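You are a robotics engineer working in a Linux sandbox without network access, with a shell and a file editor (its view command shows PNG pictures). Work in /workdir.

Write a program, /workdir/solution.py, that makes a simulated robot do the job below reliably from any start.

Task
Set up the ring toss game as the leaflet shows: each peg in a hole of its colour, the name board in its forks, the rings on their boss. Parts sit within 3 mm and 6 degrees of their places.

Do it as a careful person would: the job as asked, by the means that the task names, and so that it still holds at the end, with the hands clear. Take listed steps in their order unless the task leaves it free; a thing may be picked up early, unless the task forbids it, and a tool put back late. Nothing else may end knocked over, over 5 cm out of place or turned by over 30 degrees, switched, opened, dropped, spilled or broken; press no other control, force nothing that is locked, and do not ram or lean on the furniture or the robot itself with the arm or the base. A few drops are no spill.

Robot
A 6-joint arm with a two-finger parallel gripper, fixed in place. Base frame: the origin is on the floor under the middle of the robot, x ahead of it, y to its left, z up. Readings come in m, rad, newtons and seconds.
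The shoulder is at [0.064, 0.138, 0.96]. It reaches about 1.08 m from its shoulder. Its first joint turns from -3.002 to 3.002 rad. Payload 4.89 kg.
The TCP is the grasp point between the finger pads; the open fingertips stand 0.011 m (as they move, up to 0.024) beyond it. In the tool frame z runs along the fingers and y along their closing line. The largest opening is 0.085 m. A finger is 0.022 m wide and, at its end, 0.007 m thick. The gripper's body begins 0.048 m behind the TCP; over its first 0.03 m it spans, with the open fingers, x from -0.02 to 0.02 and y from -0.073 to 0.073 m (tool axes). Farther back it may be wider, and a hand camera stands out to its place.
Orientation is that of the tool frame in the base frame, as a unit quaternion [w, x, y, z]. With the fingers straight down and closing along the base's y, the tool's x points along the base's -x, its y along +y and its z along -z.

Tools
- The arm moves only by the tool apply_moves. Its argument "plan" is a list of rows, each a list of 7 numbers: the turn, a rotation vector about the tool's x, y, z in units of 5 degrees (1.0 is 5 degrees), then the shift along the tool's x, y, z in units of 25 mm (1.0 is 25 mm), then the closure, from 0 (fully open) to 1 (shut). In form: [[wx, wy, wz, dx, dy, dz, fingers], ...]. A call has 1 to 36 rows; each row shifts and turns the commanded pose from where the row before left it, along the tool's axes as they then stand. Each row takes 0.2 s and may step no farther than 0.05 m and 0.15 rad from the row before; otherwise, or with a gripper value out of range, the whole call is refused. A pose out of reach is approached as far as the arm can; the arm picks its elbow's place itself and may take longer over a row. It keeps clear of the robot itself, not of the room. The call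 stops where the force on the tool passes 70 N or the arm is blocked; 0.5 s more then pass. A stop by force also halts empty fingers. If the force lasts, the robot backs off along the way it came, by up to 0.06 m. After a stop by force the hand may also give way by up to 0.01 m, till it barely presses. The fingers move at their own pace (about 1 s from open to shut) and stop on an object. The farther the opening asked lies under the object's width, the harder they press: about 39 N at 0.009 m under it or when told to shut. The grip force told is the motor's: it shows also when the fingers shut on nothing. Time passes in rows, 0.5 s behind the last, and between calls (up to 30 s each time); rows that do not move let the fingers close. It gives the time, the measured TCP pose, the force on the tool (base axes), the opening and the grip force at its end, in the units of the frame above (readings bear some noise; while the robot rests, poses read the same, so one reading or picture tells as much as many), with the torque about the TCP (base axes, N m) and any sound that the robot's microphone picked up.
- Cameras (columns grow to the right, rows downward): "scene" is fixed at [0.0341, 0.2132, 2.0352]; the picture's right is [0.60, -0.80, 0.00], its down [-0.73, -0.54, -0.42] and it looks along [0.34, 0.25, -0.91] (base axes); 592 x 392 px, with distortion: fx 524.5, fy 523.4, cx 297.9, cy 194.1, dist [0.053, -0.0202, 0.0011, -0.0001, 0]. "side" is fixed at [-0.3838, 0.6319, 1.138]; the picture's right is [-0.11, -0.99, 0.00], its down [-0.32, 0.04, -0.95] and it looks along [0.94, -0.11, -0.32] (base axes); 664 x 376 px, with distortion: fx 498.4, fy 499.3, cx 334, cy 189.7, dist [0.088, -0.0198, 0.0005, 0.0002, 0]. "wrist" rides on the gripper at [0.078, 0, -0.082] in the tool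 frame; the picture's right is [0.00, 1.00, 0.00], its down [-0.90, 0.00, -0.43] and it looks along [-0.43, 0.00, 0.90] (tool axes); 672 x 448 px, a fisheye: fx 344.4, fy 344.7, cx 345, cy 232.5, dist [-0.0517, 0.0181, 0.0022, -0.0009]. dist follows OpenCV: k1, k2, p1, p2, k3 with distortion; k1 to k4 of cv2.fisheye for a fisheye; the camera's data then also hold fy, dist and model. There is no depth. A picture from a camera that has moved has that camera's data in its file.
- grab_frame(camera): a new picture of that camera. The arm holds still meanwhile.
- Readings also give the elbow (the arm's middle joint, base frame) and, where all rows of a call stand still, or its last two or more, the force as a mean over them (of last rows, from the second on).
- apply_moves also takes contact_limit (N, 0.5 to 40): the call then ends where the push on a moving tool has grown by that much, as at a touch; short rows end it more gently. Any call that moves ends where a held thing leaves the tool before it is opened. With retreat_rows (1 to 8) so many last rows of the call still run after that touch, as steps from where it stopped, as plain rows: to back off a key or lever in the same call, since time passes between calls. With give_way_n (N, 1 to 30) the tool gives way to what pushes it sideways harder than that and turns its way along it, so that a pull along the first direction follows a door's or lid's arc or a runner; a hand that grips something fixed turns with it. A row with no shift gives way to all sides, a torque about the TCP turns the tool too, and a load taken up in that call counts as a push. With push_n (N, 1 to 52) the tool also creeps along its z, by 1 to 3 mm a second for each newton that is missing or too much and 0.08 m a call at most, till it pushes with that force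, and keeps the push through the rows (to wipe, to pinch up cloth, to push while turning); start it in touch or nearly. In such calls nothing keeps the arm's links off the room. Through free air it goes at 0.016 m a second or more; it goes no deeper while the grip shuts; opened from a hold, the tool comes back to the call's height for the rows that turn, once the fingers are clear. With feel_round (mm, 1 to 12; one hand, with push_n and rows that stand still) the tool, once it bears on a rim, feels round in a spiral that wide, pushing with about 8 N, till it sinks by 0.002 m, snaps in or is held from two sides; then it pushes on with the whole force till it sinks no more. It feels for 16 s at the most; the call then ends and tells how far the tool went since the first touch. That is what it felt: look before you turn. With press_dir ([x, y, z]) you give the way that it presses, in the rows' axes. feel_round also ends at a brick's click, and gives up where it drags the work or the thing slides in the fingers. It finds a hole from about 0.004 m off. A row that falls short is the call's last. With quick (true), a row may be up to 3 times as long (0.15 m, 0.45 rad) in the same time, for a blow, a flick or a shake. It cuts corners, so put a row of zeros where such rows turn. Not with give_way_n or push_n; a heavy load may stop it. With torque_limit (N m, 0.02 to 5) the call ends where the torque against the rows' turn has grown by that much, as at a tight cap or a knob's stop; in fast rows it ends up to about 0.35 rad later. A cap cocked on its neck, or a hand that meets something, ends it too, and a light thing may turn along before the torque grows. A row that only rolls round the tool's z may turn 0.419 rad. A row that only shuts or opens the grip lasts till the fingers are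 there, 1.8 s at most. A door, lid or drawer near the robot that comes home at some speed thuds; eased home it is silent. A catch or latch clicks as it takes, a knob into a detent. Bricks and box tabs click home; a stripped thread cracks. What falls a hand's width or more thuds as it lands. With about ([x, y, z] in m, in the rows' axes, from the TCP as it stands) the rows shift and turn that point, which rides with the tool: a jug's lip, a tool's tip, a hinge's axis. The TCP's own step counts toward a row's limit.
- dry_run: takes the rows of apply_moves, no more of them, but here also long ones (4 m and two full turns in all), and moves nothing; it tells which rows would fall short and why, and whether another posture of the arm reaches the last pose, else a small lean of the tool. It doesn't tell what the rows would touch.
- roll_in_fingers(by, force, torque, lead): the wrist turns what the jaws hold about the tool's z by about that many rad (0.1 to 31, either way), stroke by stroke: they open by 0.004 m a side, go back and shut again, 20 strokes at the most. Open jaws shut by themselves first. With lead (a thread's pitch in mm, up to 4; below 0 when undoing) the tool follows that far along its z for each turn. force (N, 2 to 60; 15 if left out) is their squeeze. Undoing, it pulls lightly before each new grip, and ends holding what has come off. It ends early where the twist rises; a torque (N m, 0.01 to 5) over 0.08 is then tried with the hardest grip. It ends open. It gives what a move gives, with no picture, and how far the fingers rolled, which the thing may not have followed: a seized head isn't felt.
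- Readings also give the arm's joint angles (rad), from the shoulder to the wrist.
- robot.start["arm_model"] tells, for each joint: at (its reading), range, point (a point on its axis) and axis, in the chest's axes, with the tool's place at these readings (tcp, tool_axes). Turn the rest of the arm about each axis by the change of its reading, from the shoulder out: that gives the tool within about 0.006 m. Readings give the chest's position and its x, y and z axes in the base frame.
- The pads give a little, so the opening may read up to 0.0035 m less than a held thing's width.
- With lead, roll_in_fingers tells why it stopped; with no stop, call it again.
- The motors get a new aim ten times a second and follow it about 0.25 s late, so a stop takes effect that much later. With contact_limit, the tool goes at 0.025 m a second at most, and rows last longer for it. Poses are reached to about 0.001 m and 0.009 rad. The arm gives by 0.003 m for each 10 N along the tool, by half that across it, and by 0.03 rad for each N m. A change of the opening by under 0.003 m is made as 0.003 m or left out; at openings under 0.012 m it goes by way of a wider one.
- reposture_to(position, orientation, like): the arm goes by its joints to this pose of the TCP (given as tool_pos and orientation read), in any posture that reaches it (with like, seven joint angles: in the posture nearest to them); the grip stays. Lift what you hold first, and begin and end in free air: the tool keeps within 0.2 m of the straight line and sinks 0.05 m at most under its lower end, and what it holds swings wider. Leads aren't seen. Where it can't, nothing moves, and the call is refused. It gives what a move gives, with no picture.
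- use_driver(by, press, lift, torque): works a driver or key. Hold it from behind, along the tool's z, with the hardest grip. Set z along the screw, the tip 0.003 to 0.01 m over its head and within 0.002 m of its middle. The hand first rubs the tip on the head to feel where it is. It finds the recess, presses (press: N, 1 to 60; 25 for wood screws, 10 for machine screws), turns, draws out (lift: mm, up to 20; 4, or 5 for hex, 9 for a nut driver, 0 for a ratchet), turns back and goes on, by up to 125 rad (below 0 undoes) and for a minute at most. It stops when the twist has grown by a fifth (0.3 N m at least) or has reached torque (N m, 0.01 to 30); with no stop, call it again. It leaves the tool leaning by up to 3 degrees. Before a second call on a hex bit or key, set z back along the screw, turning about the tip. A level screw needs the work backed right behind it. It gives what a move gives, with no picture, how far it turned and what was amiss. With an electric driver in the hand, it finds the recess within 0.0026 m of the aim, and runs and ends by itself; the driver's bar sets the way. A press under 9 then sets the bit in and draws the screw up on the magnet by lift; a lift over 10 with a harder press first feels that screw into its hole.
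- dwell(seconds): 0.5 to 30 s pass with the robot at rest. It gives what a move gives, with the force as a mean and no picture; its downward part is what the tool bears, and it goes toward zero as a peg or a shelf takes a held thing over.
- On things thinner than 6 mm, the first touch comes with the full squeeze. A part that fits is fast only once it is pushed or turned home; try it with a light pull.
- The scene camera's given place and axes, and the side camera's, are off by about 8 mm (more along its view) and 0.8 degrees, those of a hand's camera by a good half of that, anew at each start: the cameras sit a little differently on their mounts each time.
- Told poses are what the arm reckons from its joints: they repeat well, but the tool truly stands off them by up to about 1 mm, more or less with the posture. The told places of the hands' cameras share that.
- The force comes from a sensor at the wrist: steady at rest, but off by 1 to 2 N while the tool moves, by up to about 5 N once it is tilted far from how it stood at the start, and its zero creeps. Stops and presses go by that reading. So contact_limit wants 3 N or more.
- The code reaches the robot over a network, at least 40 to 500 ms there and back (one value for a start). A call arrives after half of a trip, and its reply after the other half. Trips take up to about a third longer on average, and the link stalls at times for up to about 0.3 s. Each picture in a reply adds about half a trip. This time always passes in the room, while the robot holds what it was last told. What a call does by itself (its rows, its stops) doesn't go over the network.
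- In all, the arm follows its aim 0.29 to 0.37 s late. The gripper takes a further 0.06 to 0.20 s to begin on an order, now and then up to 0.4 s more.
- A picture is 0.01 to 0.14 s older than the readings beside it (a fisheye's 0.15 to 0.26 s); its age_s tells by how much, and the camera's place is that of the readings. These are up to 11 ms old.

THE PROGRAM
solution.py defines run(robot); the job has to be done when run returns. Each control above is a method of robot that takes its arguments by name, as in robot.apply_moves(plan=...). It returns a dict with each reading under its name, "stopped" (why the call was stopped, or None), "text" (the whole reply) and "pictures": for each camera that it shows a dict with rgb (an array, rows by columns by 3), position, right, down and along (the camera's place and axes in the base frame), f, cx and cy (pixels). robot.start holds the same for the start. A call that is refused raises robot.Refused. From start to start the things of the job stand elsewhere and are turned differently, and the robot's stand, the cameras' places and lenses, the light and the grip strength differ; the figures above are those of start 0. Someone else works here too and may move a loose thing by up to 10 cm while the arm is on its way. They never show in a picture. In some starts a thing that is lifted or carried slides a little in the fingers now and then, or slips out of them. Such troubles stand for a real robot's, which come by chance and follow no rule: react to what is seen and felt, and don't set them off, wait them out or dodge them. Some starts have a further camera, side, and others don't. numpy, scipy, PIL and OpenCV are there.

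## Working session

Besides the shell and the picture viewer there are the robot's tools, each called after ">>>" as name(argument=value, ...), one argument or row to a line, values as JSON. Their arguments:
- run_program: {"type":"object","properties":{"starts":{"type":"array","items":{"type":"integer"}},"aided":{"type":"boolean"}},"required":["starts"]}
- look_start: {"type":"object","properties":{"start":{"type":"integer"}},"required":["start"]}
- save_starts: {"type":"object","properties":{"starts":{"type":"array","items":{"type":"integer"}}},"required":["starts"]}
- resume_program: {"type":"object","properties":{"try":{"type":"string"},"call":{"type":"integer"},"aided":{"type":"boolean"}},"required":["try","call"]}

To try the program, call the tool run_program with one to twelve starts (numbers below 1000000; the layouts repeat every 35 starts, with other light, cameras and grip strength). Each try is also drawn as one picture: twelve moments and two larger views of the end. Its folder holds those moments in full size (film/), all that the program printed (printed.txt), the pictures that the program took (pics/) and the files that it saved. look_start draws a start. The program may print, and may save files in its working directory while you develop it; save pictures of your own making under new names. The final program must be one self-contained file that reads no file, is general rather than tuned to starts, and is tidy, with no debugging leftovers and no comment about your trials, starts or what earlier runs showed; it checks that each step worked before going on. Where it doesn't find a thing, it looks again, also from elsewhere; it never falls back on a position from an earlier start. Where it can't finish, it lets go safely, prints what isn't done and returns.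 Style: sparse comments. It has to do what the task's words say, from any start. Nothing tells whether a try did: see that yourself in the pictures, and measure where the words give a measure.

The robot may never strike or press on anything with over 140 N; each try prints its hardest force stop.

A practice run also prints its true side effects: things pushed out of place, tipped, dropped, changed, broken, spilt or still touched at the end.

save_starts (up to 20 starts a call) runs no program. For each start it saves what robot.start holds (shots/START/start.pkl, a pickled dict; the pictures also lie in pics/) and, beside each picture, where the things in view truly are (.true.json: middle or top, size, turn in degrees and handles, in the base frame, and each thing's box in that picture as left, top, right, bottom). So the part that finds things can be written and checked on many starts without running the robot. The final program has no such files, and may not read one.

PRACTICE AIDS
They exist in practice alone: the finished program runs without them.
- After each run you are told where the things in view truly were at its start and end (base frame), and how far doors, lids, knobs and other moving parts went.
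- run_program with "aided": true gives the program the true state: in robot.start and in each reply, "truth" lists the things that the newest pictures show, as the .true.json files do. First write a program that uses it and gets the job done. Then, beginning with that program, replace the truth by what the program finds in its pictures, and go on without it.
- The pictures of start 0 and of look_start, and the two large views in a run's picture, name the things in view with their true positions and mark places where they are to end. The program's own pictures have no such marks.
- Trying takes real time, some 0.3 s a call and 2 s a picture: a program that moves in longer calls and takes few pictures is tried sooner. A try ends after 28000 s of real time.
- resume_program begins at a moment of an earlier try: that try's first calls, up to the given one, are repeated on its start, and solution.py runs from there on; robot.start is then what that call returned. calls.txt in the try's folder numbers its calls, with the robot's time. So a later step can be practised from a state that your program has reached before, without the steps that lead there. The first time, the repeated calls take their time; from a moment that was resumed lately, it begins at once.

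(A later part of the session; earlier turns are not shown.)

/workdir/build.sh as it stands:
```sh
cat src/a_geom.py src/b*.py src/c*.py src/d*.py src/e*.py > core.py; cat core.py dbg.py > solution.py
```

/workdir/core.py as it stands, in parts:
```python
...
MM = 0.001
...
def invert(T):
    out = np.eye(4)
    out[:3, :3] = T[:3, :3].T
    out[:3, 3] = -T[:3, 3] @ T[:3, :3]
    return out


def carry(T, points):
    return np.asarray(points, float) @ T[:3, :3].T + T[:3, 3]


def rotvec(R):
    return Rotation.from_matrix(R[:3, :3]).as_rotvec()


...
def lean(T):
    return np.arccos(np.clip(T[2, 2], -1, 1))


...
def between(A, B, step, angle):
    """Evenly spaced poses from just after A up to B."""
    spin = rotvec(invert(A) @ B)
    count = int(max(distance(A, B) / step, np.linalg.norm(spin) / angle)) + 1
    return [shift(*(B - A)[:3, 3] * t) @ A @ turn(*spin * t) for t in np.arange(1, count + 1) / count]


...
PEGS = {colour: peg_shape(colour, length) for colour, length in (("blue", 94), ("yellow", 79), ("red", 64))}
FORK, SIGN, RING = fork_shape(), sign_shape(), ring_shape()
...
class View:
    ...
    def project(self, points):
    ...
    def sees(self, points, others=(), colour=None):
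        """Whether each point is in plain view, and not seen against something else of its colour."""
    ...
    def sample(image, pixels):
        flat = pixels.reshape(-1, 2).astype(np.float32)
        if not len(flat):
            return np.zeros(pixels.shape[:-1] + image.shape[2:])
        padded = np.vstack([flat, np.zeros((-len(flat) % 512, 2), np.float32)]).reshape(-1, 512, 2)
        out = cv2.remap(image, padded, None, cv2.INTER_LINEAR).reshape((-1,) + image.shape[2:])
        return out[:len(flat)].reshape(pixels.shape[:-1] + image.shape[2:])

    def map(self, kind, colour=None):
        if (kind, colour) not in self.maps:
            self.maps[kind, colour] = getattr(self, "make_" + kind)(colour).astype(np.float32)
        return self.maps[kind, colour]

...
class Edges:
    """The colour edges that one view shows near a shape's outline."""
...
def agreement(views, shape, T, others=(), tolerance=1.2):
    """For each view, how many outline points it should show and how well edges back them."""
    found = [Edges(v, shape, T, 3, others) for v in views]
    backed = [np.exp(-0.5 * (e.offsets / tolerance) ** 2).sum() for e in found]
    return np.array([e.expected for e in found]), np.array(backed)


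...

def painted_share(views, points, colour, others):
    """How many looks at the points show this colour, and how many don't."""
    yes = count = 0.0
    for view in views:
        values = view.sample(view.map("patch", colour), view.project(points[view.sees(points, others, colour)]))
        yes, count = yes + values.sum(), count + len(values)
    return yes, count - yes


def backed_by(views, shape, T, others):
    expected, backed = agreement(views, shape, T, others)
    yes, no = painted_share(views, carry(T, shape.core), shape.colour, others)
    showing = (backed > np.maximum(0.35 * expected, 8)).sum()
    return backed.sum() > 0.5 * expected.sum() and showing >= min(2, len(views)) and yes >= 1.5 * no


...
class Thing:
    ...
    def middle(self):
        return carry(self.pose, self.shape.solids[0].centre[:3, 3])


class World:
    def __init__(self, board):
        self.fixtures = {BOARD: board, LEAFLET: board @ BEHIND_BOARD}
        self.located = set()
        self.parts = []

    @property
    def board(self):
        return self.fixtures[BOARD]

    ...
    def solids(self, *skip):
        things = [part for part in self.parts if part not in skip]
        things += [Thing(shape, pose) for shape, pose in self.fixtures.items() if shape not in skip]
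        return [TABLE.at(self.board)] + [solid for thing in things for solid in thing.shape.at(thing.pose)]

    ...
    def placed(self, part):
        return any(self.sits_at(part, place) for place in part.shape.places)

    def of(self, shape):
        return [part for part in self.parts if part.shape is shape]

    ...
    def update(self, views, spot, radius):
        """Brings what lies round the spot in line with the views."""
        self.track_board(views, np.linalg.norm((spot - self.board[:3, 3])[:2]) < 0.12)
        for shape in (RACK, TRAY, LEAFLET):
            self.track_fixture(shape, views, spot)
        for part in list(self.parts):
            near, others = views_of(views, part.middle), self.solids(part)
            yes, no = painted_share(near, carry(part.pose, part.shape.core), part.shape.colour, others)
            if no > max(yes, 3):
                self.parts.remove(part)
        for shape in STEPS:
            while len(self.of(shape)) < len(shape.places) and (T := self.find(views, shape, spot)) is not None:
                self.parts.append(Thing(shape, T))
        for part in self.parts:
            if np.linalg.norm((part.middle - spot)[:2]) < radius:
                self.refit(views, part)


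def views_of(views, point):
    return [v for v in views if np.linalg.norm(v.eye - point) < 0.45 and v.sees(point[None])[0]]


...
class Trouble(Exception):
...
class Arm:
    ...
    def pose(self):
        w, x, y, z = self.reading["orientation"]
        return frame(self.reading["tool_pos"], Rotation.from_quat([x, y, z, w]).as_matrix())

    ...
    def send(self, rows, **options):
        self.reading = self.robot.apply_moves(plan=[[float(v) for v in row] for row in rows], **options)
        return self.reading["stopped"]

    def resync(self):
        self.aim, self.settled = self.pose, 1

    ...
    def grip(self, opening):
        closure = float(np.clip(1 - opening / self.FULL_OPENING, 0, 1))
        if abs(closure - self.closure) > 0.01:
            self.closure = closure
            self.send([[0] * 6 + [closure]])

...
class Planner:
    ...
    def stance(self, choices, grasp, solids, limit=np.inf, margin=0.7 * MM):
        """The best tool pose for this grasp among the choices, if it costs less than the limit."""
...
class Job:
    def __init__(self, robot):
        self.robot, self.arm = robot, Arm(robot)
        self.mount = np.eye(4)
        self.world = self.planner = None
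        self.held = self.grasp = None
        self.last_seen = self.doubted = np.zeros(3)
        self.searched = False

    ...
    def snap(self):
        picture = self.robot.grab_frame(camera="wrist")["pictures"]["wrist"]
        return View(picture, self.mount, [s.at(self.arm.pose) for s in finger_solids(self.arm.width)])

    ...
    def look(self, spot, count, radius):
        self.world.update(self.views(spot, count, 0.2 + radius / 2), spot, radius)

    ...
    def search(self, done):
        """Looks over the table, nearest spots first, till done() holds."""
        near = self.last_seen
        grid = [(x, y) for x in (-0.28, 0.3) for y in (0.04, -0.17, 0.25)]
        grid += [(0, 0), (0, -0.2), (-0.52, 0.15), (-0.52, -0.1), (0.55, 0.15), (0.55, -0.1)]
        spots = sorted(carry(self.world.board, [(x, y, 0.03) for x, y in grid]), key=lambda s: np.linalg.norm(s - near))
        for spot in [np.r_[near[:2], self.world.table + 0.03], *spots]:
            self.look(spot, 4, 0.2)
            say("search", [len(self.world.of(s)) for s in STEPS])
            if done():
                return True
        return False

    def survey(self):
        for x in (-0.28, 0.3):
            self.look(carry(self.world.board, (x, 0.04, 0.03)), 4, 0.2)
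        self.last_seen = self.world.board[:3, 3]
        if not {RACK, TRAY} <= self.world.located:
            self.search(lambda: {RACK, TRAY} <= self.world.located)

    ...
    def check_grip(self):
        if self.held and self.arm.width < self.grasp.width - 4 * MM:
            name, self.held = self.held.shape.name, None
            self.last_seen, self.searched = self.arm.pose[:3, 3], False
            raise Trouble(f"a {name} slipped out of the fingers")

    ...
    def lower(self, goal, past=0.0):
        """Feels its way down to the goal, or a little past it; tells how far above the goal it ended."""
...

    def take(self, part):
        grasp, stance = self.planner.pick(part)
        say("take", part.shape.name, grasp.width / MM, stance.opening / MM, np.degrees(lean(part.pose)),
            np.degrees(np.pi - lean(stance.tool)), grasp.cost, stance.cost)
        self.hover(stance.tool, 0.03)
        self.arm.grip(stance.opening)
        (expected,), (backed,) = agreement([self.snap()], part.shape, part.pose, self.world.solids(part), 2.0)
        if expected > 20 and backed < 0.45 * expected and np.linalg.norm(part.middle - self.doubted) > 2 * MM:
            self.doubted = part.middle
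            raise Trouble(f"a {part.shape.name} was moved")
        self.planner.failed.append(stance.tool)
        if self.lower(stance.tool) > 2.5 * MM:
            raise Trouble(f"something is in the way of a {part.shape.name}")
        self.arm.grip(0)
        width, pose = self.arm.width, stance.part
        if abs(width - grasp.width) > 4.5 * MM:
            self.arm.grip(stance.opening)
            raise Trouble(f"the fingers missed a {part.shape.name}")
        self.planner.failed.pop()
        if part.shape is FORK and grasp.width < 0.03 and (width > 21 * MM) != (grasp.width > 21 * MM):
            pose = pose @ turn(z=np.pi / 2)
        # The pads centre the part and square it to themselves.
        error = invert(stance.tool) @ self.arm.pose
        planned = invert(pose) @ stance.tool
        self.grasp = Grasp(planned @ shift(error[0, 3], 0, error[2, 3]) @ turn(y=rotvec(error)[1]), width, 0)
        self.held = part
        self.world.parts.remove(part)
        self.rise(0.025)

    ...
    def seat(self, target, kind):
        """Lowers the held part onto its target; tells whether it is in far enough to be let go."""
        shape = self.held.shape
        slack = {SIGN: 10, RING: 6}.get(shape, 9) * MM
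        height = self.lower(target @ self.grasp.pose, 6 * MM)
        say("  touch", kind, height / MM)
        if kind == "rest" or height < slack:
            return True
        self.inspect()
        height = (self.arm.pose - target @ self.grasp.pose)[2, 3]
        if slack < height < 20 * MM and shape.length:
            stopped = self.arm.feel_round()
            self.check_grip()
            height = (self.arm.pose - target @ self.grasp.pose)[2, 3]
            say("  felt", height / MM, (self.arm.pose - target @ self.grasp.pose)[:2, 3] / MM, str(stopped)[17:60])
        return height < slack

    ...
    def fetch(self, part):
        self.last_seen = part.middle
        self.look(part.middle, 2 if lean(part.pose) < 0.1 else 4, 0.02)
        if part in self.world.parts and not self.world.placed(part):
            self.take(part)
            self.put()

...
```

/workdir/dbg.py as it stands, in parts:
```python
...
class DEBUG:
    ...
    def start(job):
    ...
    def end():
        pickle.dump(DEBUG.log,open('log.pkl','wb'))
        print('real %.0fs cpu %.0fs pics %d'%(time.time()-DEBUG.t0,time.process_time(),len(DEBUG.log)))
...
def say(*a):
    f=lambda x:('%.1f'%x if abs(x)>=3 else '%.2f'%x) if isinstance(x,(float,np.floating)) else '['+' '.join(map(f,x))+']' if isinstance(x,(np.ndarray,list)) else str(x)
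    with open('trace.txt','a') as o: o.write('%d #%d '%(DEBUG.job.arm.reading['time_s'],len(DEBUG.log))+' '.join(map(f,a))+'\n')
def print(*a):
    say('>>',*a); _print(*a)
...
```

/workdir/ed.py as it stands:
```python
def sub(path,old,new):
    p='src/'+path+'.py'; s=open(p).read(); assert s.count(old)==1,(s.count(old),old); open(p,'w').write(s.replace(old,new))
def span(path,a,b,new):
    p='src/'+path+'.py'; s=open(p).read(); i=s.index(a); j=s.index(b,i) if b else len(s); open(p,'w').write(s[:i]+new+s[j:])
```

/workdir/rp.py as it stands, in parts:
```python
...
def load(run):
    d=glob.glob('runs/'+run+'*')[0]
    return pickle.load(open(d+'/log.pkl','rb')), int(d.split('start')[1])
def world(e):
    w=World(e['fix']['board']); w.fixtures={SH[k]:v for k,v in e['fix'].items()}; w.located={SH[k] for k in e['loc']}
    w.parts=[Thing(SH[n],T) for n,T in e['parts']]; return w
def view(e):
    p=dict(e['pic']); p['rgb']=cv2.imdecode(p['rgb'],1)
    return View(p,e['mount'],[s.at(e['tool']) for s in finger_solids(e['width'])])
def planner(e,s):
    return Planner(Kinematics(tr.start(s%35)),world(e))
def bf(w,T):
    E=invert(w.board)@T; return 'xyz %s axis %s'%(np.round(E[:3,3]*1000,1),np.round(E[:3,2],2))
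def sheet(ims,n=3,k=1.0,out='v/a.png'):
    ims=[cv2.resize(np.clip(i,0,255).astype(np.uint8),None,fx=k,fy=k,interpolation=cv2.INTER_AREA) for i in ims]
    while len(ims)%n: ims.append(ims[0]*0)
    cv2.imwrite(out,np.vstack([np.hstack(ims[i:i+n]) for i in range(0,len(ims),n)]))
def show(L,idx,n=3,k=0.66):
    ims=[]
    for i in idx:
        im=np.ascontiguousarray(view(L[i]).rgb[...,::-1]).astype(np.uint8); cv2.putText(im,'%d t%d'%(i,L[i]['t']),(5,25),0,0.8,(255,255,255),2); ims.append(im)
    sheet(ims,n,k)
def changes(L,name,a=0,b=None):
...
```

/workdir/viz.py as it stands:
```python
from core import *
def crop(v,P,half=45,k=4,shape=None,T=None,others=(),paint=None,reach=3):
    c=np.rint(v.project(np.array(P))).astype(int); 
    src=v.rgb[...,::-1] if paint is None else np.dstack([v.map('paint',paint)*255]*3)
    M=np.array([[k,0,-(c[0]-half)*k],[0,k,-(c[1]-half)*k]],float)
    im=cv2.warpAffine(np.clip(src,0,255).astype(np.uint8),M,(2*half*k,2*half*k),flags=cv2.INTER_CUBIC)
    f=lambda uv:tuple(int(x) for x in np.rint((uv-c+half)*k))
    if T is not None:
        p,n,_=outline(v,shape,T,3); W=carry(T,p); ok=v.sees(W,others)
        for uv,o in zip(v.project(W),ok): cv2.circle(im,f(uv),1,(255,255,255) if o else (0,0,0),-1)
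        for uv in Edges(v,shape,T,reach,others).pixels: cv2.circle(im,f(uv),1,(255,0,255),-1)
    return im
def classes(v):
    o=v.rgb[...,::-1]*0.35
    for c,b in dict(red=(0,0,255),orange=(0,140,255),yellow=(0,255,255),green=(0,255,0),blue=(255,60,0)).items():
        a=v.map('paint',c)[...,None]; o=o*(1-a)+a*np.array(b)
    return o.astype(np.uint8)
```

View /workdir/v/a.png

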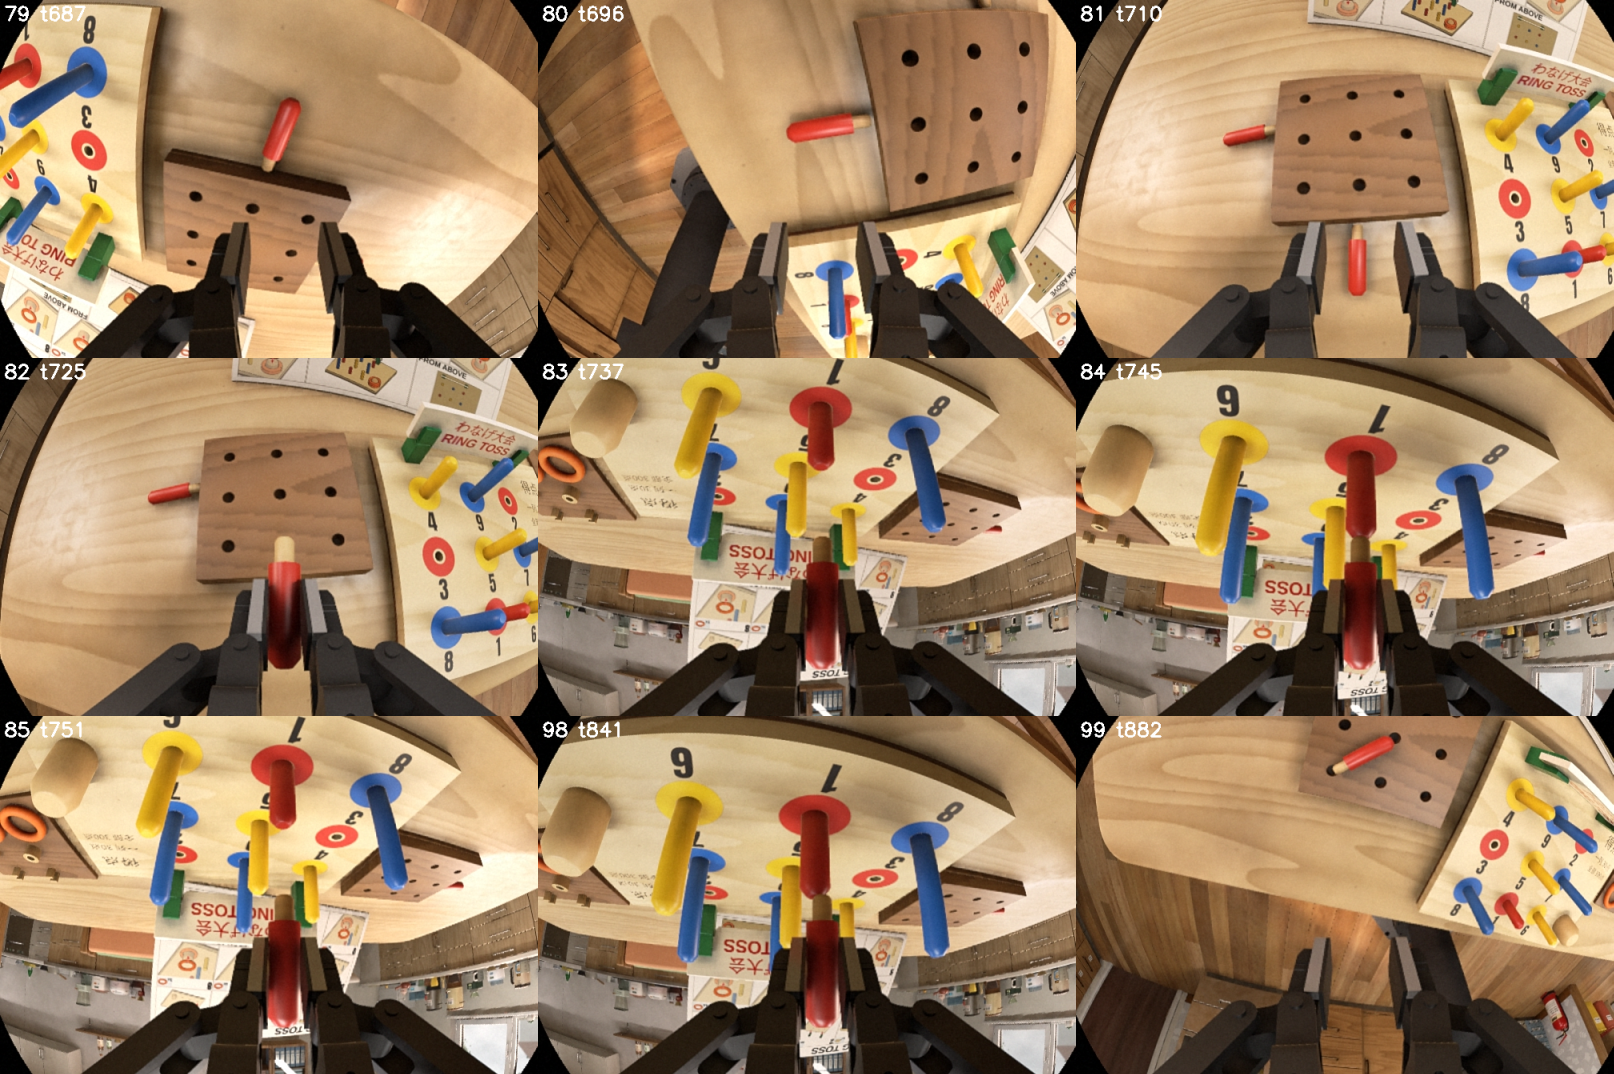

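```bash
cd /workdir && export OMP_NUM_THREADS=1 && cat > t31.py <<'E'
from rp import *
L,s=load('014_start3')
for i in list(range(74,84))+[99,103,107,111,115,119,123]:
    e=L[i]; w=world(e)
    print(i,int(e['t']),[bf(w,p.pose) for p in w.of(PEGS['red'])], len(w.parts))
e=L[80]; w=world(e)
p=[p for p in w.of(PEGS['red']) if w.placed(p)]
if p:
    p=p[0]
    for i in range(77,81):
        v=view(L[i]); near=views_of([v],p.middle)
        print(i,len(near),painted_share(near,carry(p.pose,p.shape.core),'red',w.solids(p)), v.project(carry(p.pose,p.shape.core)).round())
show(L,[77,78,79,80],2,1)
E
python t31.py
```

```text
74 636 ['xyz [-266.1    8.2    8. ] axis [0. 0. 1.]', 'xyz [-268.2  -24.8    8. ] axis [-0.03 -1.    0.  ]', 'xyz [-350.7   79.     8. ] axis [-0.99 -0.16  0.  ]'] 15
75 649 ['xyz [-268.2  -24.8    8. ] axis [-0.03 -1.    0.  ]', 'xyz [-350.7   79.     8. ] axis [-0.99 -0.16  0.  ]'] 14
76 654 ['xyz [-268.2  -24.8    8. ] axis [-0.03 -1.    0.  ]', 'xyz [-350.7   79.     8. ] axis [-0.99 -0.16  0.  ]'] 14
77 676 ['xyz [-268.3  -25.7    8. ] axis [-0.02 -1.    0.  ]', 'xyz [-351.    77.9    8. ] axis [-0.99 -0.16  0.  ]', 'xyz [-35. -82.  10.] axis [0. 0. 1.]'] 15
78 681 ['xyz [-268.3  -25.7    8. ] axis [-0.02 -1.    0.  ]', 'xyz [-351.    77.9    8. ] axis [-0.99 -0.16  0.  ]', 'xyz [-35. -82.  10.] axis [0. 0. 1.]'] 15
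79 687 ['xyz [-268.3  -25.7    8. ] axis [-0.02 -1.    0.  ]', 'xyz [-351.    77.9    8. ] axis [-0.99 -0.16  0.  ]', 'xyz [-35. -82.  10.] axis [0. 0. 1.]'] 15
80 696 ['xyz [-268.3  -25.7    8. ] axis [-0.02 -1.    0.  ]', 'xyz [-351.    77.9    8. ] axis [-0.99 -0.16  0.  ]', 'xyz [-35. -82.  10.] axis [0. 0. 1.]'] 15
81 710 ['xyz [-268.9  -25.4    8. ] axis [-0.02 -1.    0.  ]', 'xyz [-351.    77.9    8. ] axis [-0.99 -0.16  0.  ]'] 14
82 725 ['xyz [-351.    77.9    8. ] axis [-0.99 -0.16  0.  ]'] 13
83 737 ['xyz [-351.    77.9    8. ] axis [-0.99 -0.16  0.  ]'] 13
99 882 ['xyz [-350.6   80.     8. ] axis [-0.99 -0.16  0.  ]', 'xyz [-314.2    9.1   31.1] axis [ 0.68  0.74 -0.  ]'] 14
103 906 ['xyz [-351.2   79.4    8. ] axis [-0.99 -0.12  0.  ]', 'xyz [-314.7    8.5   30. ] axis [0.67 0.74 0.  ]'] 14
107 929 ['xyz [-351.   80.    8.] axis [-0.99 -0.16  0.  ]', 'xyz [-314.5    8.4   30. ] axis [0.67 0.74 0.  ]'] 14
111 950 ['xyz [-351.   80.    8.] axis [-0.99 -0.16  0.  ]', 'xyz [-314.5    8.4   30. ] axis [0.67 0.74 0.  ]'] 14
115 978 ['xyz [-351.   80.    8.] axis [-0.99 -0.16  0.  ]', 'xyz [-314.5    8.4   30. ] axis [0.67 0.74 0.  ]'] 14
119 1016 ['xyz [-351.4   79.     8. ] axis [-0.99 -0.16  0.  ]', 'xyz [-314.6    7.5   30. ] axis [0.67 0.74 0.  ]', 'xyz [-34.8 -81.3  10. ] axis [0. 0. 1.]'] 15
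123 1038 ['xyz [-351.4   79.     8. ] axis [-0.99 -0.16  0.  ]', 'xyz [-314.3    7.8   30. ] axis [0.67 0.74 0.  ]', 'xyz [-34.8 -81.3  10. ] axis [0. 0. 1.]'] 15
77 0 (0.0, 0.0) [[677.  -4.]
 [655.  -8.]
 [669.  -5.]
 [684.  -3.]
 [700.   1.]]
78 0 (0.0, 0.0) [[ 230. -235.]
 [ 247. -222.]
 [ 236. -230.]
 [ 224. -239.]
 [ 208. -249.]]
79 0 (0.0, 0.0) [[  8.  93.]
 [ 27.  84.]
 [ 14.  90.]
 [  2.  96.]
 [-12. 104.]]
80 1 (np.float32(0.0), np.float32(4.0)) [[382. 398.]
 [381. 382.]
 [382. 392.]
 [382. 403.]
 [383. 413.]]
```

View /workdir/v/a.png

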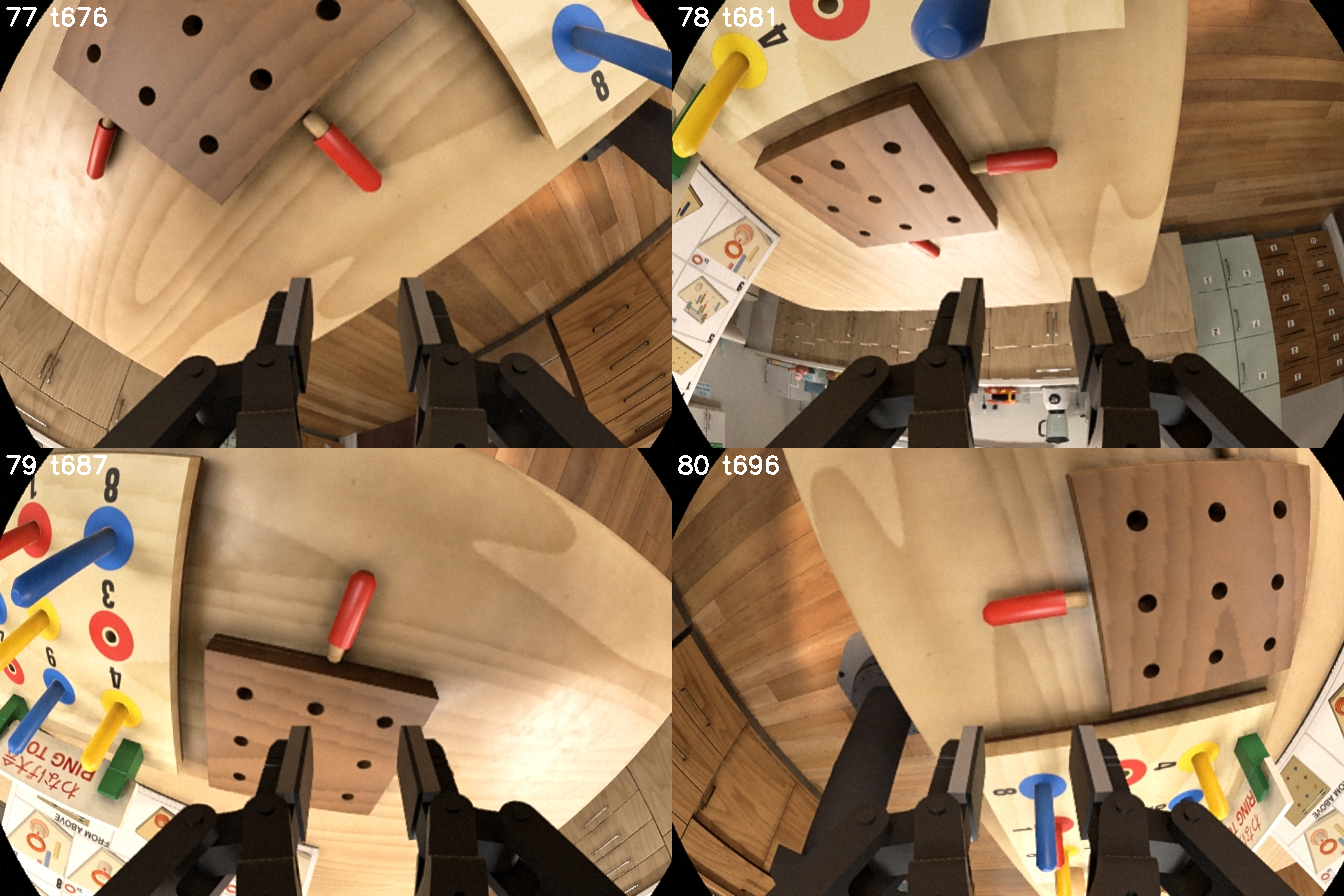

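```bash
cd /workdir && export OMP_NUM_THREADS=1 && cat > t31.py <<'E'
from rp import *
L,s=load('014_start13')
changes(L,'ring',96,120)
for i in list(range(99,108)):
    e=L[i]; w=world(e)
    print(i,int(e['t']),'w %.1f'%(e['width']*1000),bf(w,e['tool']),[bf(w,p.pose)[:26] for p in w.of(RING)])
show(L,[100,101,102,103,106,107],3,0.8)
E
python t31.py; grep -n "" runs/014_start13/calls.txt | awk '$0 ~ / 8[01][0-9]\./' | cut -c1-220 | head -20
```

```text
96 778 ring [((324, -18, 14), 0), ((0, 0, 34), 0), ((408, -16, 14), 0), ((241, -19, 14), 0)]
102 827 ring [((334, -11, 14), 0), ((269, 20, 14), 0), ((410, -6, 14), 0)]
107 865 ring [((334, -11, 49), 0)]
108 869 ring [((118, -81, 95), 0)]
109 886 ring [((119, -81, 30), 0)]
112 908 ring [((269, 19, 48), 0)]
113 911 ring [((118, -81, 93), 0)]
114 928 ring [((116, -82, 42), 0)]
117 951 ring [((410, -7, 39), 0)]
118 955 ring [((117, -80, 108), 0)]
119 971 ring [((118, -80, 54), 0)]
99 794 w 31.7 xyz [240.2 -19.3 141.7] axis [-0.2   0.05 -0.98] ['xyz [325.1 -16.8   8. ] ax', 'xyz [408.3 -14.5   8. ] ax', 'xyz [242.  -19.1   8. ] ax']
100 799 w 31.7 xyz [242.8 -17.9 141.4] axis [ 0.15  0.15 -0.98] ['xyz [325.1 -16.8   8. ] ax', 'xyz [408.3 -14.5   8. ] ax', 'xyz [242.  -19.1   8. ] ax']
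101 805 w 85.1 xyz [241.8 -20.2 139.7] axis [ 0.  0. -1.] ['xyz [325.1 -16.8   8. ] ax', 'xyz [408.3 -14.5   8. ] ax', 'xyz [242.1 -19.1   8. ] ax']
102 827 w 84.8 xyz [240.1 -19.  139.1] axis [-0.2   0.04 -0.98] ['xyz [325.1 -16.8   8. ] ax', 'xyz [408.3 -14.5   8. ] ax', 'xyz [242.1 -19.1   8. ] ax']
103 832 w 84.8 xyz [244.2 -18.  139.5] axis [ 0.14  0.15 -0.98] ['xyz [325.1 -16.8   8. ] ax', 'xyz [408.3 -14.5   8. ] ax', 'xyz [242.1 -19.1   8. ] ax']
104 838 w 84.8 xyz [336.3  -8.2 139.4] axis [ 0.14  0.15 -0.98] ['xyz [408.3 -14.5   8. ] ax', 'xyz [335.1  -9.7   8. ] ax', 'xyz [269.5  19.9  11.8] ax']
105 843 w 84.8 xyz [335.9 -11.4 139.1] axis [ 0.06 -0.2  -0.98] ['xyz [408.3 -14.5   8. ] ax', 'xyz [335.1  -9.7   8. ] ax', 'xyz [269.5  19.9  11.8] ax']
106 852 w 84.8 xyz [335.3  -8.7 127.2] axis [ 0. -0. -1.] ['xyz [335.1  -9.5   8. ] ax', 'xyz [269.5  19.9  11.8] ax', 'xyz [410.6  -5.9   8. ] ax']
107 865 w 69.1 xyz [335.1  -9.6  60.5] axis [ 0. -0. -1.] ['xyz [269.5  19.9  11.8] ax', 'xyz [410.6  -5.9   8. ] ax']
328:328 803.3 s apply_moves
329:329 805.1 s apply_moves
330:330 805.2 s grab_frame
331:331 806.8 s apply_moves
332:332 813.7 s apply_moves
333:333 816.4 s apply_moves
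334:334 819.0 s apply_moves
```

View /workdir/v/a.png

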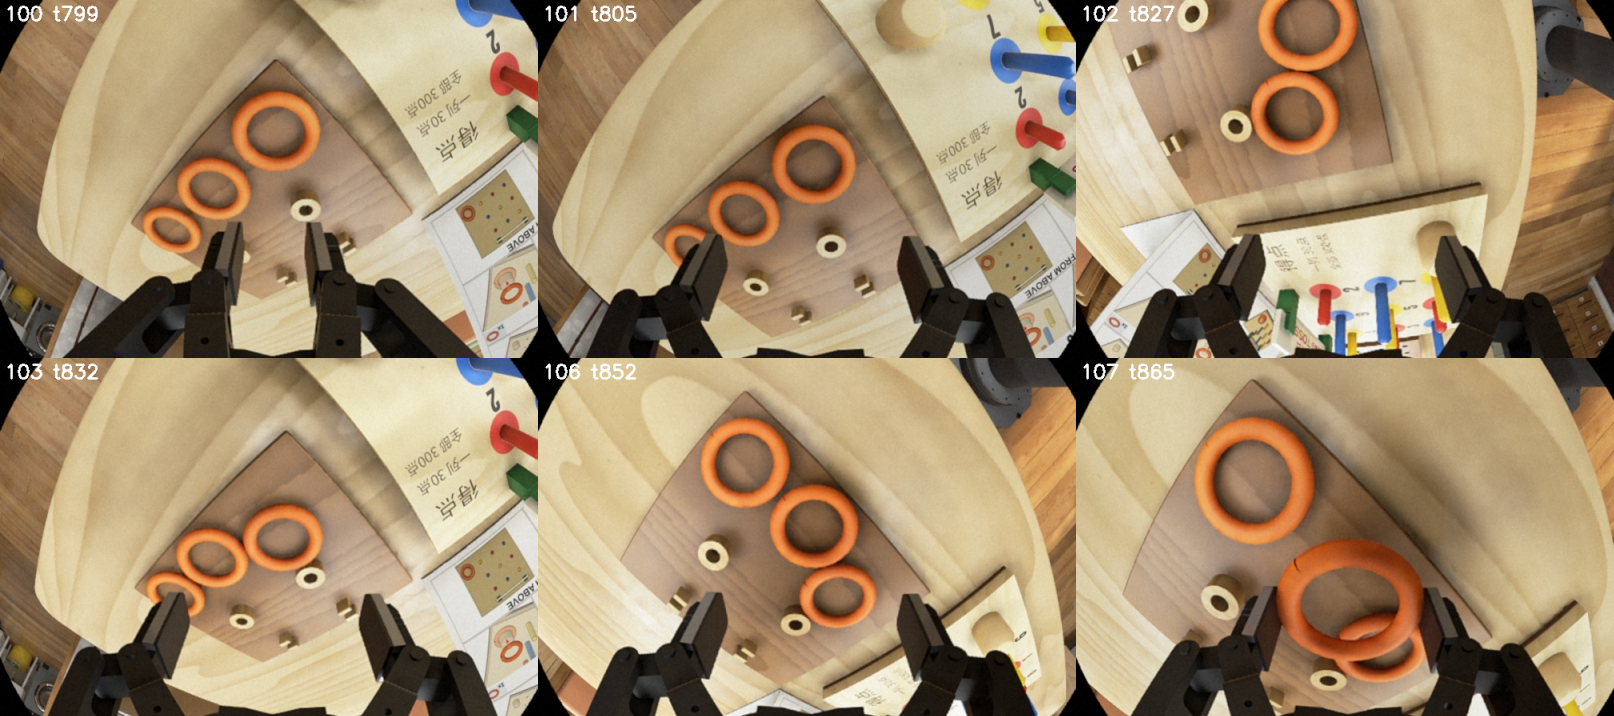

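```bash
cd /workdir && cat > solution.py <<'E'
import numpy as np
def show(robot,tag):
    o=robot.grab_frame(camera="wrist")
    print(tag,o['time_s'],np.round(o['tool_pos'],4),round(o['gripper_width'],4),np.round(o['wrist_force'],1),[(np.round(t['centre'],4).tolist()) for t in o['truth'] if 'orange' in t['name']])
def run(robot):
    print(robot.start['text'][:300])
    show(robot,'before')
    r=robot.apply_moves(plan=[[0,0,0,0,0,0,1.0]])
    print(r['text'][:500])
    show(robot,'after')
E
sed -n 329,336p runs/014_start13/calls.txt
```

```text
329 805.1 s apply_moves
330 805.2 s grab_frame
331 806.8 s apply_moves
332 813.7 s apply_moves
333 816.4 s apply_moves
334 819.0 s apply_moves
335 821.2 s apply_moves
336 823.3 s apply_moves
```

>>> resume_program(
  try="014_start13",
  call=332,
  aided=true,
)

```text
start 13: the program crashed; ended at 814 s after 1 calls; force stops 0; side effects: none; picture: runs/015_start13/film.png
truly, at the start (base frame, m): ring toss board middle [0.423, 0.641, 0.754], turned -46.0 degrees; yellow peg middle [0.29, 0.82, 0.768], turned -45.0 degrees; blue peg middle [0.325, 0.856, 0.775], turned -45.0 degrees; red peg middle [0.255, 0.785, 0.76], turned -45.0 degrees; red peg middle [0.268, 0.968, 0.752], turned 153.0 degrees; yellow peg middle [0.255, 0.856, 0.768], turned -45.0 degrees; blue peg middle [0.29, 0.891, 0.775], turned -45.0 degrees; blue peg middle [0.255, 0.926, 0.775], turned -45.0 degrees; red peg middle [0.349, 0.935, 0.728], turned 134.0 degrees; yellow peg middle [0.219, 0.891, 0.768], turned -45.0 degrees; green fork post middle [0.626, 0.524, 0.765], turned -159.0 degrees; green fork post middle [0.721, 0.41, 0.766], turned -45.0 degrees; name board middle [0.739, 0.499, 0.758], turned -45.0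 degrees; orange ring middle [0.576, 0.453, 0.734], turned -45.0 degrees; orange ring middle [0.634, 0.394, 0.734], turned -45.0 degrees; orange ring middle [0.693, 0.335, 0.734], turned -45.0 degrees
truly, at the end (base frame, m): ring toss board middle [0.423, 0.641, 0.754], turned -46.0 degrees; yellow peg middle [0.391, 0.556, 0.77], turned -76.0 degrees; blue peg middle [0.443, 0.606, 0.777], turned -66.0 degrees; red peg middle [0.495, 0.655, 0.762], turned -65.0 degrees; red peg middle [0.339, 0.61, 0.762], turned 136.0 degrees; yellow peg middle [0.392, 0.659, 0.77], turned -78.0 degrees; blue peg middle [0.288, 0.664, 0.777], turned -61.0 degrees; blue peg middle [0.443, 0.709, 0.777], turned -63.0 degrees; red peg middle [0.34, 0.714, 0.762], turned 89.0 degrees; yellow peg middle [0.392, 0.764, 0.77], turned -55.0 degrees; green fork post middle [0.425, 0.801, 0.767], turned -46.0 degrees; green fork post middle [0.535, 0.685, 0.767], turned -46.0 degrees; name board middle [0.48, 0.744, 0.798], turned -46.0 degrees; orange ring middle [0.602, 0.467, 0.734], turned -45.0 degrees; orange ring middle [0.634, 0.394, 0.734], turned -45.0 degrees; orange ring middle [0.693, 0.335, 0.734], turned -45.0 degrees
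time_s: 813.7
tool_pos: [0.5765, 0.4527, 0.7467]
orientation: [0.001, -0.071, 0.997, 0.0]
wrist_force: [0.2, 0.7, 0.3]
mean force: [0.38, 0.59, 0.22]
wrist_torque: [-0.15, 0.06, -0.01]
gripper_width: 0.0851
finger_force: 0.0
joint angles: [0.524, 0.77, 0.0, 1.585, 2.356, 1.571, 0.382]
elbow: [0.3131
Traceback (most recent call last):
  File "solution.py", line 7, in run
    show(robot,'before')
    ~~~~^^^^^^^^^^^^^^^^
  File "solution.py", line 4, in show
    print(tag,o['time_s'],np.round(o['tool_pos'],4),round(o['gripper_width'],4),np.round(o['wrist_force'],1),[(np.round(t['centre'],4).tolist()) for t in o['truth'] if 'orange' in t['name']])
              ~^^^^^^^^^^
KeyError: 'time_s'
```

```bash
cd /workdir && export OMP_NUM_THREADS=1 && cat > e1.py <<'E'
from ed import *
sub('b3_fit','''    found = [Edges(v, shape, T, 3, others) for v in views]
''','''    found = [Edges(v, shape, T, max(3, 1.5 * tolerance - 1), others) for v in views]
''')
span('b4_find','def painted_share','def backed_by','''def painted_share(views, points, colour, others):
    """How many looks at the points show this colour, and how many show no paint at all."""
    yes = no = 0.0
    for view in views:
        pixels = view.project(points[view.sees(points, others, colour)])
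        values = view.sample(view.map("patch", colour), pixels)
        yes, no = yes + values.sum(), no + ((1 - values) * (view.sample(view.map("painted"), pixels) < 0.5)).sum()
    return yes, no


''')
sub('b5_world','''            if no > max(yes, 3):
                self.parts.remove(part)
''','''            if no > max(yes, 3) and len(near) > 1:
                self.parts.remove(part)
                self.last_seen = part.middle
''')
sub('b5_world','''        self.parts = []
''','''        self.parts = []
        self.last_seen = board[:3, 3]
''')
sub('e_job','''        self.last_seen = self.doubted = np.zeros(3)
''','''        self.doubted = np.zeros(3)
''')
sub('e_job','near = self.last_seen','near = self.world.last_seen')
sub('e_job','''        self.last_seen = self.world.board[:3, 3]
''','')
sub('e_job','self.last_seen, self.searched = self.arm.pose[:3, 3], False','self.world.last_seen, self.searched = self.arm.pose[:3, 3], False')
span('e_job','''        (expected,), (backed,) = agreement([self.snap()]''','''        self.arm.grip(0)
''','''        self.confirm(part)
        self.planner.failed.append(stance.tool)
        if self.lower(stance.tool) > 2.5 * MM:
            raise Trouble(f"something is in the way of a {part.shape.name}")
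        self.confirm(part)
''')
sub('e_job','''    def take(self, part):
''','''    def confirm(self, part):
        """Checks that the part is still where it was seen."""
        view = self.snap()
        tolerance = 0.4 / np.linalg.norm(view.eye - part.middle)
        (expected,), (backed,) = agreement([view], part.shape, part.pose, self.world.solids(part), tolerance)
        say("  confirm", expected, backed / (expected + 1))
        if expected > 20 and backed < 0.45 * expected and np.linalg.norm(part.middle - self.doubted) > 2 * MM:
            self.doubted = part.middle
            raise Trouble(f"a {part.shape.name} was moved")

    def take(self, part):
''')
sub('e_job','''        if slack < height < 20 * MM and shape.length:
''','''        if height > 30 * MM:
            self.world.last_seen = target[:3, 3]
            raise Trouble(f"something is in the way of a {shape.name}")
        if slack < height < 20 * MM and shape.length:
''')
sub('e_job','''        self.last_seen = part.middle
        self.look(part.middle, 2 if lean(part.pose) < 0.1 else 4, 0.02)
        if part in self.world.parts and not self.world.placed(part):
''','''        known = len(self.world.parts)
        self.look(part.middle, 2 if lean(part.pose) < 0.1 else 4, 0.02)
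        if part in self.world.parts and not self.world.placed(part) and len(self.world.parts) >= known:
''')
E
python e1.py && sh build.sh && cat > t31.py <<'E'
from rp import *
import viz
ims=[]
for run in ('014_start3','014_start13','014_start2'):
  L,s=load(run)
  for i,e in enumerate(L):
    if not e['parts']: continue
    w=world(e); 
    for p in w.of(SIGN):
        v=view(e); q=carry(invert(p.pose),v.eye)
        if q[1]>0.07 and abs(q[0])<0.15 and v.sees(p.middle[None])[0] and len(ims)<6:
            print(run,i,q.round(2)); ims.append(v.rgb[...,::-1])
sheet(ims,3,0.8)
E
python t31.py
```

```text
014_start3 115 [0.08 0.12 0.17]
014_start2 35 [-0.07  0.09  0.28]
```

View /workdir/v/a.png

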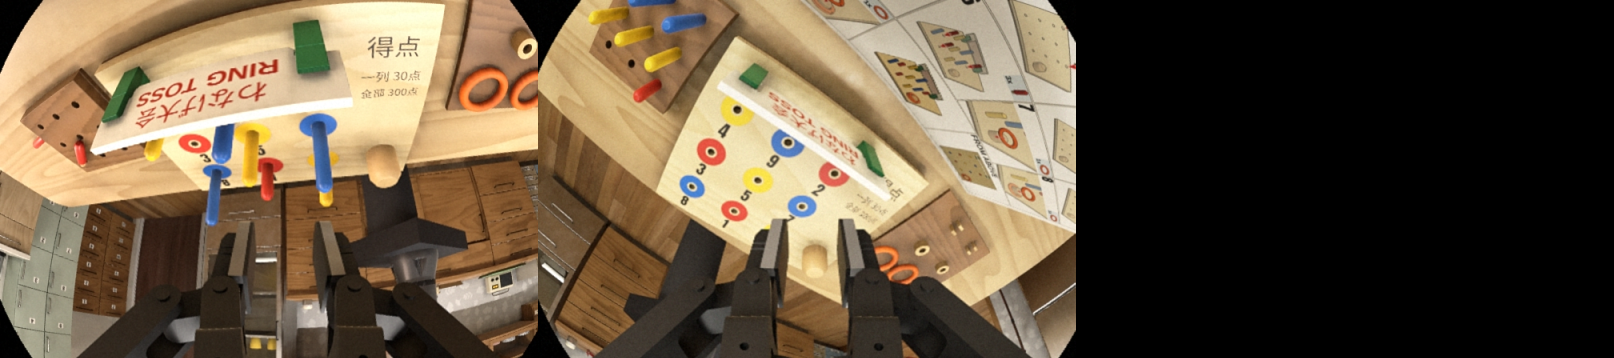

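```bash
cd /workdir && grep -n "confirm\|last_seen" src/*.py | cut -c1-140 && sh build.sh && python -c "import core" && grep -E "name board|put place|touch" runs/014_start10/trace.txt | head -12 && sed -n 60,110p runs/014_start10/calls.txt | tr '\n' ';'
```

```text
src/b5_world.py:17:        self.last_seen = board[:3, 3]
src/b5_world.py:160:                self.last_seen = part.middle
src/e_job.py:70:        near = self.world.last_seen
src/e_job.py:101:            self.world.last_seen, self.searched = self.arm.pose[:3, 3], False
src/e_job.py:137:    def confirm(self, part):
src/e_job.py:142:        say("  confirm", expected, backed / (expected + 1))
src/e_job.py:153:        self.confirm(part)
src/e_job.py:157:        self.confirm(part)
src/e_job.py:208:            self.world.last_seen = target[:3, 3]
123 #19 put place 0.06 0.00
132 #20   touch place -0.30
160 #24 put place 0.36 0.02
171 #25   touch place -0.60
202 #30 take name board 8.0 24.0 0.00 0.00 0 0.18
223 #32 put place 0.04 0.10
233 #33   touch place -0.21
278 #40 put place 0.09 0.00
287 #41   touch place -0.60
318 #45 put place 0.08 0.00
328 #46   touch place -0.40
355 #50 put place 0.07 0.00
60 155.8 s apply_moves;61 157.3 s apply_moves;62 159.2 s apply_moves;63 160.5 s apply_moves;64 160.6 s grab_frame;65 165.9 s apply_moves;66 165.9 s grab_frame;67 167.6 s apply_moves;68 171.6 s apply_moves;69 172.9 s apply_moves;70 175.0 s apply_moves;71 176.8 s apply_moves;72 181.3 s apply_moves;73 181.3 s grab_frame;74 186.1 s apply_moves;75 186.2 s grab_frame;76 191.0 s apply_moves;77 191.1 s grab_frame;78 197.4 s apply_moves;79 197.4 s grab_frame;80 202.2 s apply_moves;81 202.3 s grab_frame;82 210.1 s apply_moves;83 211.3 s apply_moves;84 211.4 s grab_frame;85 212.8 s apply_moves;86 218.7 s apply_moves;87 220.2 s apply_moves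;88 222.1 s apply_moves;89 223.4 s apply_moves;90 223.4 s grab_frame;91 227.7 s apply_moves;92 227.7 s grab_frame;93 229.3 s apply_moves;94 233.7 s apply_moves;95 234.8 s apply_moves;96 236.9 s apply_moves;97 238.7 s apply_moves;98 241.0 s apply_moves;99 241.1 s grab_frame;100 244.6 s apply_moves;101 244.7 s grab_frame;102 248.5 s apply_moves;103 248.6 s grab_frame;104 257.3 s apply_moves;105 257.3 s grab_frame;106 262.1 s apply_moves;107 262.2 s grab_frame;108 266.2 s apply_moves;109 267.3 s apply_moves;110 267.4 s grab_frame;
```

```bash
cd /workdir && cat dry.py mc.py tr.py | cut -c1-220; grep -h "slipped" runs/01[2-4]*/trace.txt | cut -c1-120
```

```text
from rp import *
import t11, time
def build(s,rng):
    W=t11.world(s)
    for x in tr.truth(s):
        sh=[k for k in STEPS if k.name in x['name']]
        if not sh or not x['tilt'] or 'toss' in x['name']: continue
        sh=sh[0]; opts=[]
        for a in np.radians(np.arange(0,360,5)):
            T=shift(*x['centre'])@turn(z=a)@turn(y=np.radians(x['tilt']))@shift(z=-sh.length/2)
            g=gaps(carry(T,sh.skin),W.solids()[1:]); g=g[g>-1].min()
            opts.append((abs(g) if x['tilt']<85 else max(0,-g-0.0005)+rng.random()*1e-5,a,T))
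        W.parts.append(Thing(sh,min(opts,key=lambda o:o[0])[2]))
    return W
class FakeArm(Arm):
    def __init__(s,robot):
        s.robot=robot; s.reading=dict(robot.start); s.model=Kinematics(robot.start); s.closure=0; s.aim=Arm.pose.fget(s); s.w=0.085; s.rows=0; s.low=1
    pose=property(lambda s:s.aim); width=property(lambda s:s.w)
    def follow(s,path,step=0.04,**o):
        for g in path:
            s.rows+=len(between(s.aim,g,step,min(0.13,6*step))); s.aim=g
            q=s.model.solve(g,0.2)
            if q is None: print('  UNREACHABLE',g[:3,3])
            else: r=np.array(s.reading['joint angles']); r[s.model.joints]=q; s.reading['joint angles']=r
        s.rows+=5
    def grip(s,o): s.w=o if o else s.want
class Dry(Job):
    def __init__(s,W,st):
        class Rb: start=st
        Job.__init__(s,Rb); s.arm=FakeArm(Rb); s.world=W; s.planner=Planner(s.arm.model,W); s.out=[]; s.last_seen=W.board[:3,3]
        pick=s.planner.pick
        def p(part):
            g,t=pick(part); s.arm.want=g.width; s.out.append('%s%s %d'%(part.shape.name[:3],'' if lean(part.pose)<.1 else '(t%d%s)'%(np.degrees(lean(part.pose)),' ends' if g.width>.03 else ''),round(np.degrees(np.pi-lean
        s.planner.pick=p
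    def snap(s): return None
    def look(s,spot,count,radius):
        n=len(s.views(spot,count,0.2+radius/2))
        if n<count: s.out.append('VIEWS %d/%d'%(n,count))
    def inspect(s): return None
    def lower(s,goal,past=0): s.move([goal],0.004); return 0
    def seat(s,target,kind):
        s.out[-1]+='/%d%s'%(round(np.degrees(np.pi-lean(target@s.grasp.pose))),'' if kind=='place' else ' '+kind); return Job.seat(s,target,kind)
core.agreement=lambda *a:([100],[100])
World.track_board=lambda *a:False
if __name__=='__main__':
  for a in sys.argv[1:]:
    s=int(a); t=time.time(); J=Dry(build(s%35,np.random.default_rng(s)),tr.start(s%35)); core.print=lambda m:J.out.append(m)
    for sh in STEPS:
        if len(J.world.of(sh))<len(sh.places): sh_places=sh.places; sh.places=sh.places; J.out.append('missing '+sh.name); continue
        J.step(sh)
    print(s,'%ds rows %d'%(time.time()-t,J.arm.rows),J.undone(),' | '.join(o for o in J.out if not o.endswith(' 0/0')),flush=True)
from dry import *
rng=np.random.default_rng(int(sys.argv[1])); t0=time.time(); bad=0; n=0; ims=[]
while time.time()-t0<float(sys.argv[2]):
    s=rng.choice([5,11,14,16,32,12,28]); W=build(s,rng); k=rng.choice([0,2,3,4,5]); sh=STEPS[k]
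    for q in STEPS[:k]:
        for p,pl in zip(W.of(q),q.places): p.pose=W.board@pl
    ps=W.of(sh); j=rng.integers(len(ps))
    for p,pl in zip(ps[:j],sh.places): p.pose=W.board@pl
    part=ps[j]; src=part.middle; dst=(W.board@sh.places[j])[:3,3]; oth=W.solids(part)
    for _ in range(200):
        c=src+(dst-src)*rng.random()+rng.normal(size=3)*0.03
        T=shift(*c[:2],1.0)@turn(z=rng.random()*6.28)@(turn(y=np.pi/2)@turn(z=rng.integers(2)*np.pi/2)@shift(z=-sh.length/2) if sh.length else np.eye(4))
        sk=carry(T,sh.skin); d=np.min([o.entry(sk,np.tile(-UP,(len(sk),1))) for o in oth],0); T=lift(T,-d.min())
        if (d<d.min()+0.001).sum()>0.9*(sk[:,2]<sk[:,2].min()+0.001).sum() and T[2,3]<W.table+0.04: break
    if sh.length and rng.random()<0.5:   # rolled till it meets something
        d=np.cross(T[:3,2],UP)*rng.choice([-1,1])*0.002; up=[o for o in oth if o.centre[2,3]+o.half[2]>T[2,3]]
        for _ in range(30):
            U=shift(*d)@T
            if gaps(carry(U,sh.skin),up).min()<0 or gaps(carry(U,[[0,0,sh.length/2]]),oth).min()>sh.girth+0.002: break
            T=U
    part.pose=T; J=Dry(W,tr.start(s)); core.print=lambda m:J.out.append(m); n+=1; t=time.time()
    for p in ps[j+1:]:
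        if sh is not RING and rng.random()<1: p.pose=W.board@sh.places[ps.index(p)]
    try:
        for _ in range(4):
            if not W.placed(part): J.take(part); J.put()
        assert W.placed(part)
    except (Trouble,AssertionError) as e:
        bad+=1; print(s,sh.name,bf(W,T@shift(z=sh.length/2)),e,J.out,'%.0fs'%(time.time()-t),flush=True)
print(bad,'of',n)
import json, pickle, numpy as np
def truth(s):
    out=[]
    for c in ['scene','side','wrist']:
        try: t=json.load(open(f'shots/{s}/pics/000_{c}.true.json'))['things']
        except FileNotFoundError: continue
        for x in t:
            if not any(x['name']==y['name'] and x['centre']==y['centre'] for y in out): out.append(x)
    return out
def start(s): return pickle.load(open(f'shots/{s}/start.pkl','rb'))
1084 #117 >> Trying again: a ring slipped out of the fingers.
194 #25 >> Trying again: a fork slipped out of the fingers.
445 #57 >> Trying again: a blue peg slipped out of the fingers.
574 #68 >> Trying again: a yellow peg slipped out of the fingers.
```

```bash
cd /workdir && cat build.sh && cat > drop.py <<'E'


class Done(Exception): pass
DROP=dict(n=0)
_follow=Arm.follow
def follow(self,path,step=0.04,**o):
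    job=DEBUG.job
    if job.held and job.held.shape is SIGN and len(path)>3 and not DROP['n']:
        DROP['n']=1
        seed=int(abs(job.world.board[0,3])*1e7); f=np.random.default_rng(seed).uniform(0.05,0.95)
        rows,T=[],self.aim
        for goal in path[:max(1,int(f*len(path)))+1]:
            for pose in between(T,goal,step,0.13):
                m,T=invert(T)@pose,pose
                rows.append([*np.degrees(rotvec(m))/5,*m[:3,3]/0.025,1.0])
        for r in rows[-2:]: r[6]=0.8
        self.send(rows+[[0]*6+[0.8]]*2); self.send([[0]*6+[1.0]]); self.resync()
        say('DROPPED at',f,carry(invert(job.world.board),self.pose[:3,3])/MM)
        return None
    return _follow(self,path,step,**o)
Arm.follow=follow
_step=Job.step
def step(self,shape):
    if shape not in (FORK,SIGN): raise Done
    return _step(self,shape)
Job.step=step
_search=Job.search
def search(self,done):
    if DROP['n'] and COLLECT:
        n=[0]
        def d():
            n[0]+=1
            if n[0]==3: raise Done
        return _search(self,d)
    return _search(self,done)
Job.search=search
_run2=_run
def run(robot):
    try: _run2(robot)
    except Done: DEBUG.end()
    except Exception:
        DEBUG.end(); raise
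E
sh build.sh; cat drop.py >> solution.py; echo "COLLECT=True" >> solution.py; python -c "import solution"
```

```text
cat src/a_geom.py src/b*.py src/c*.py src/d*.py src/e*.py > core.py; cat core.py dbg.py > solution.py
```

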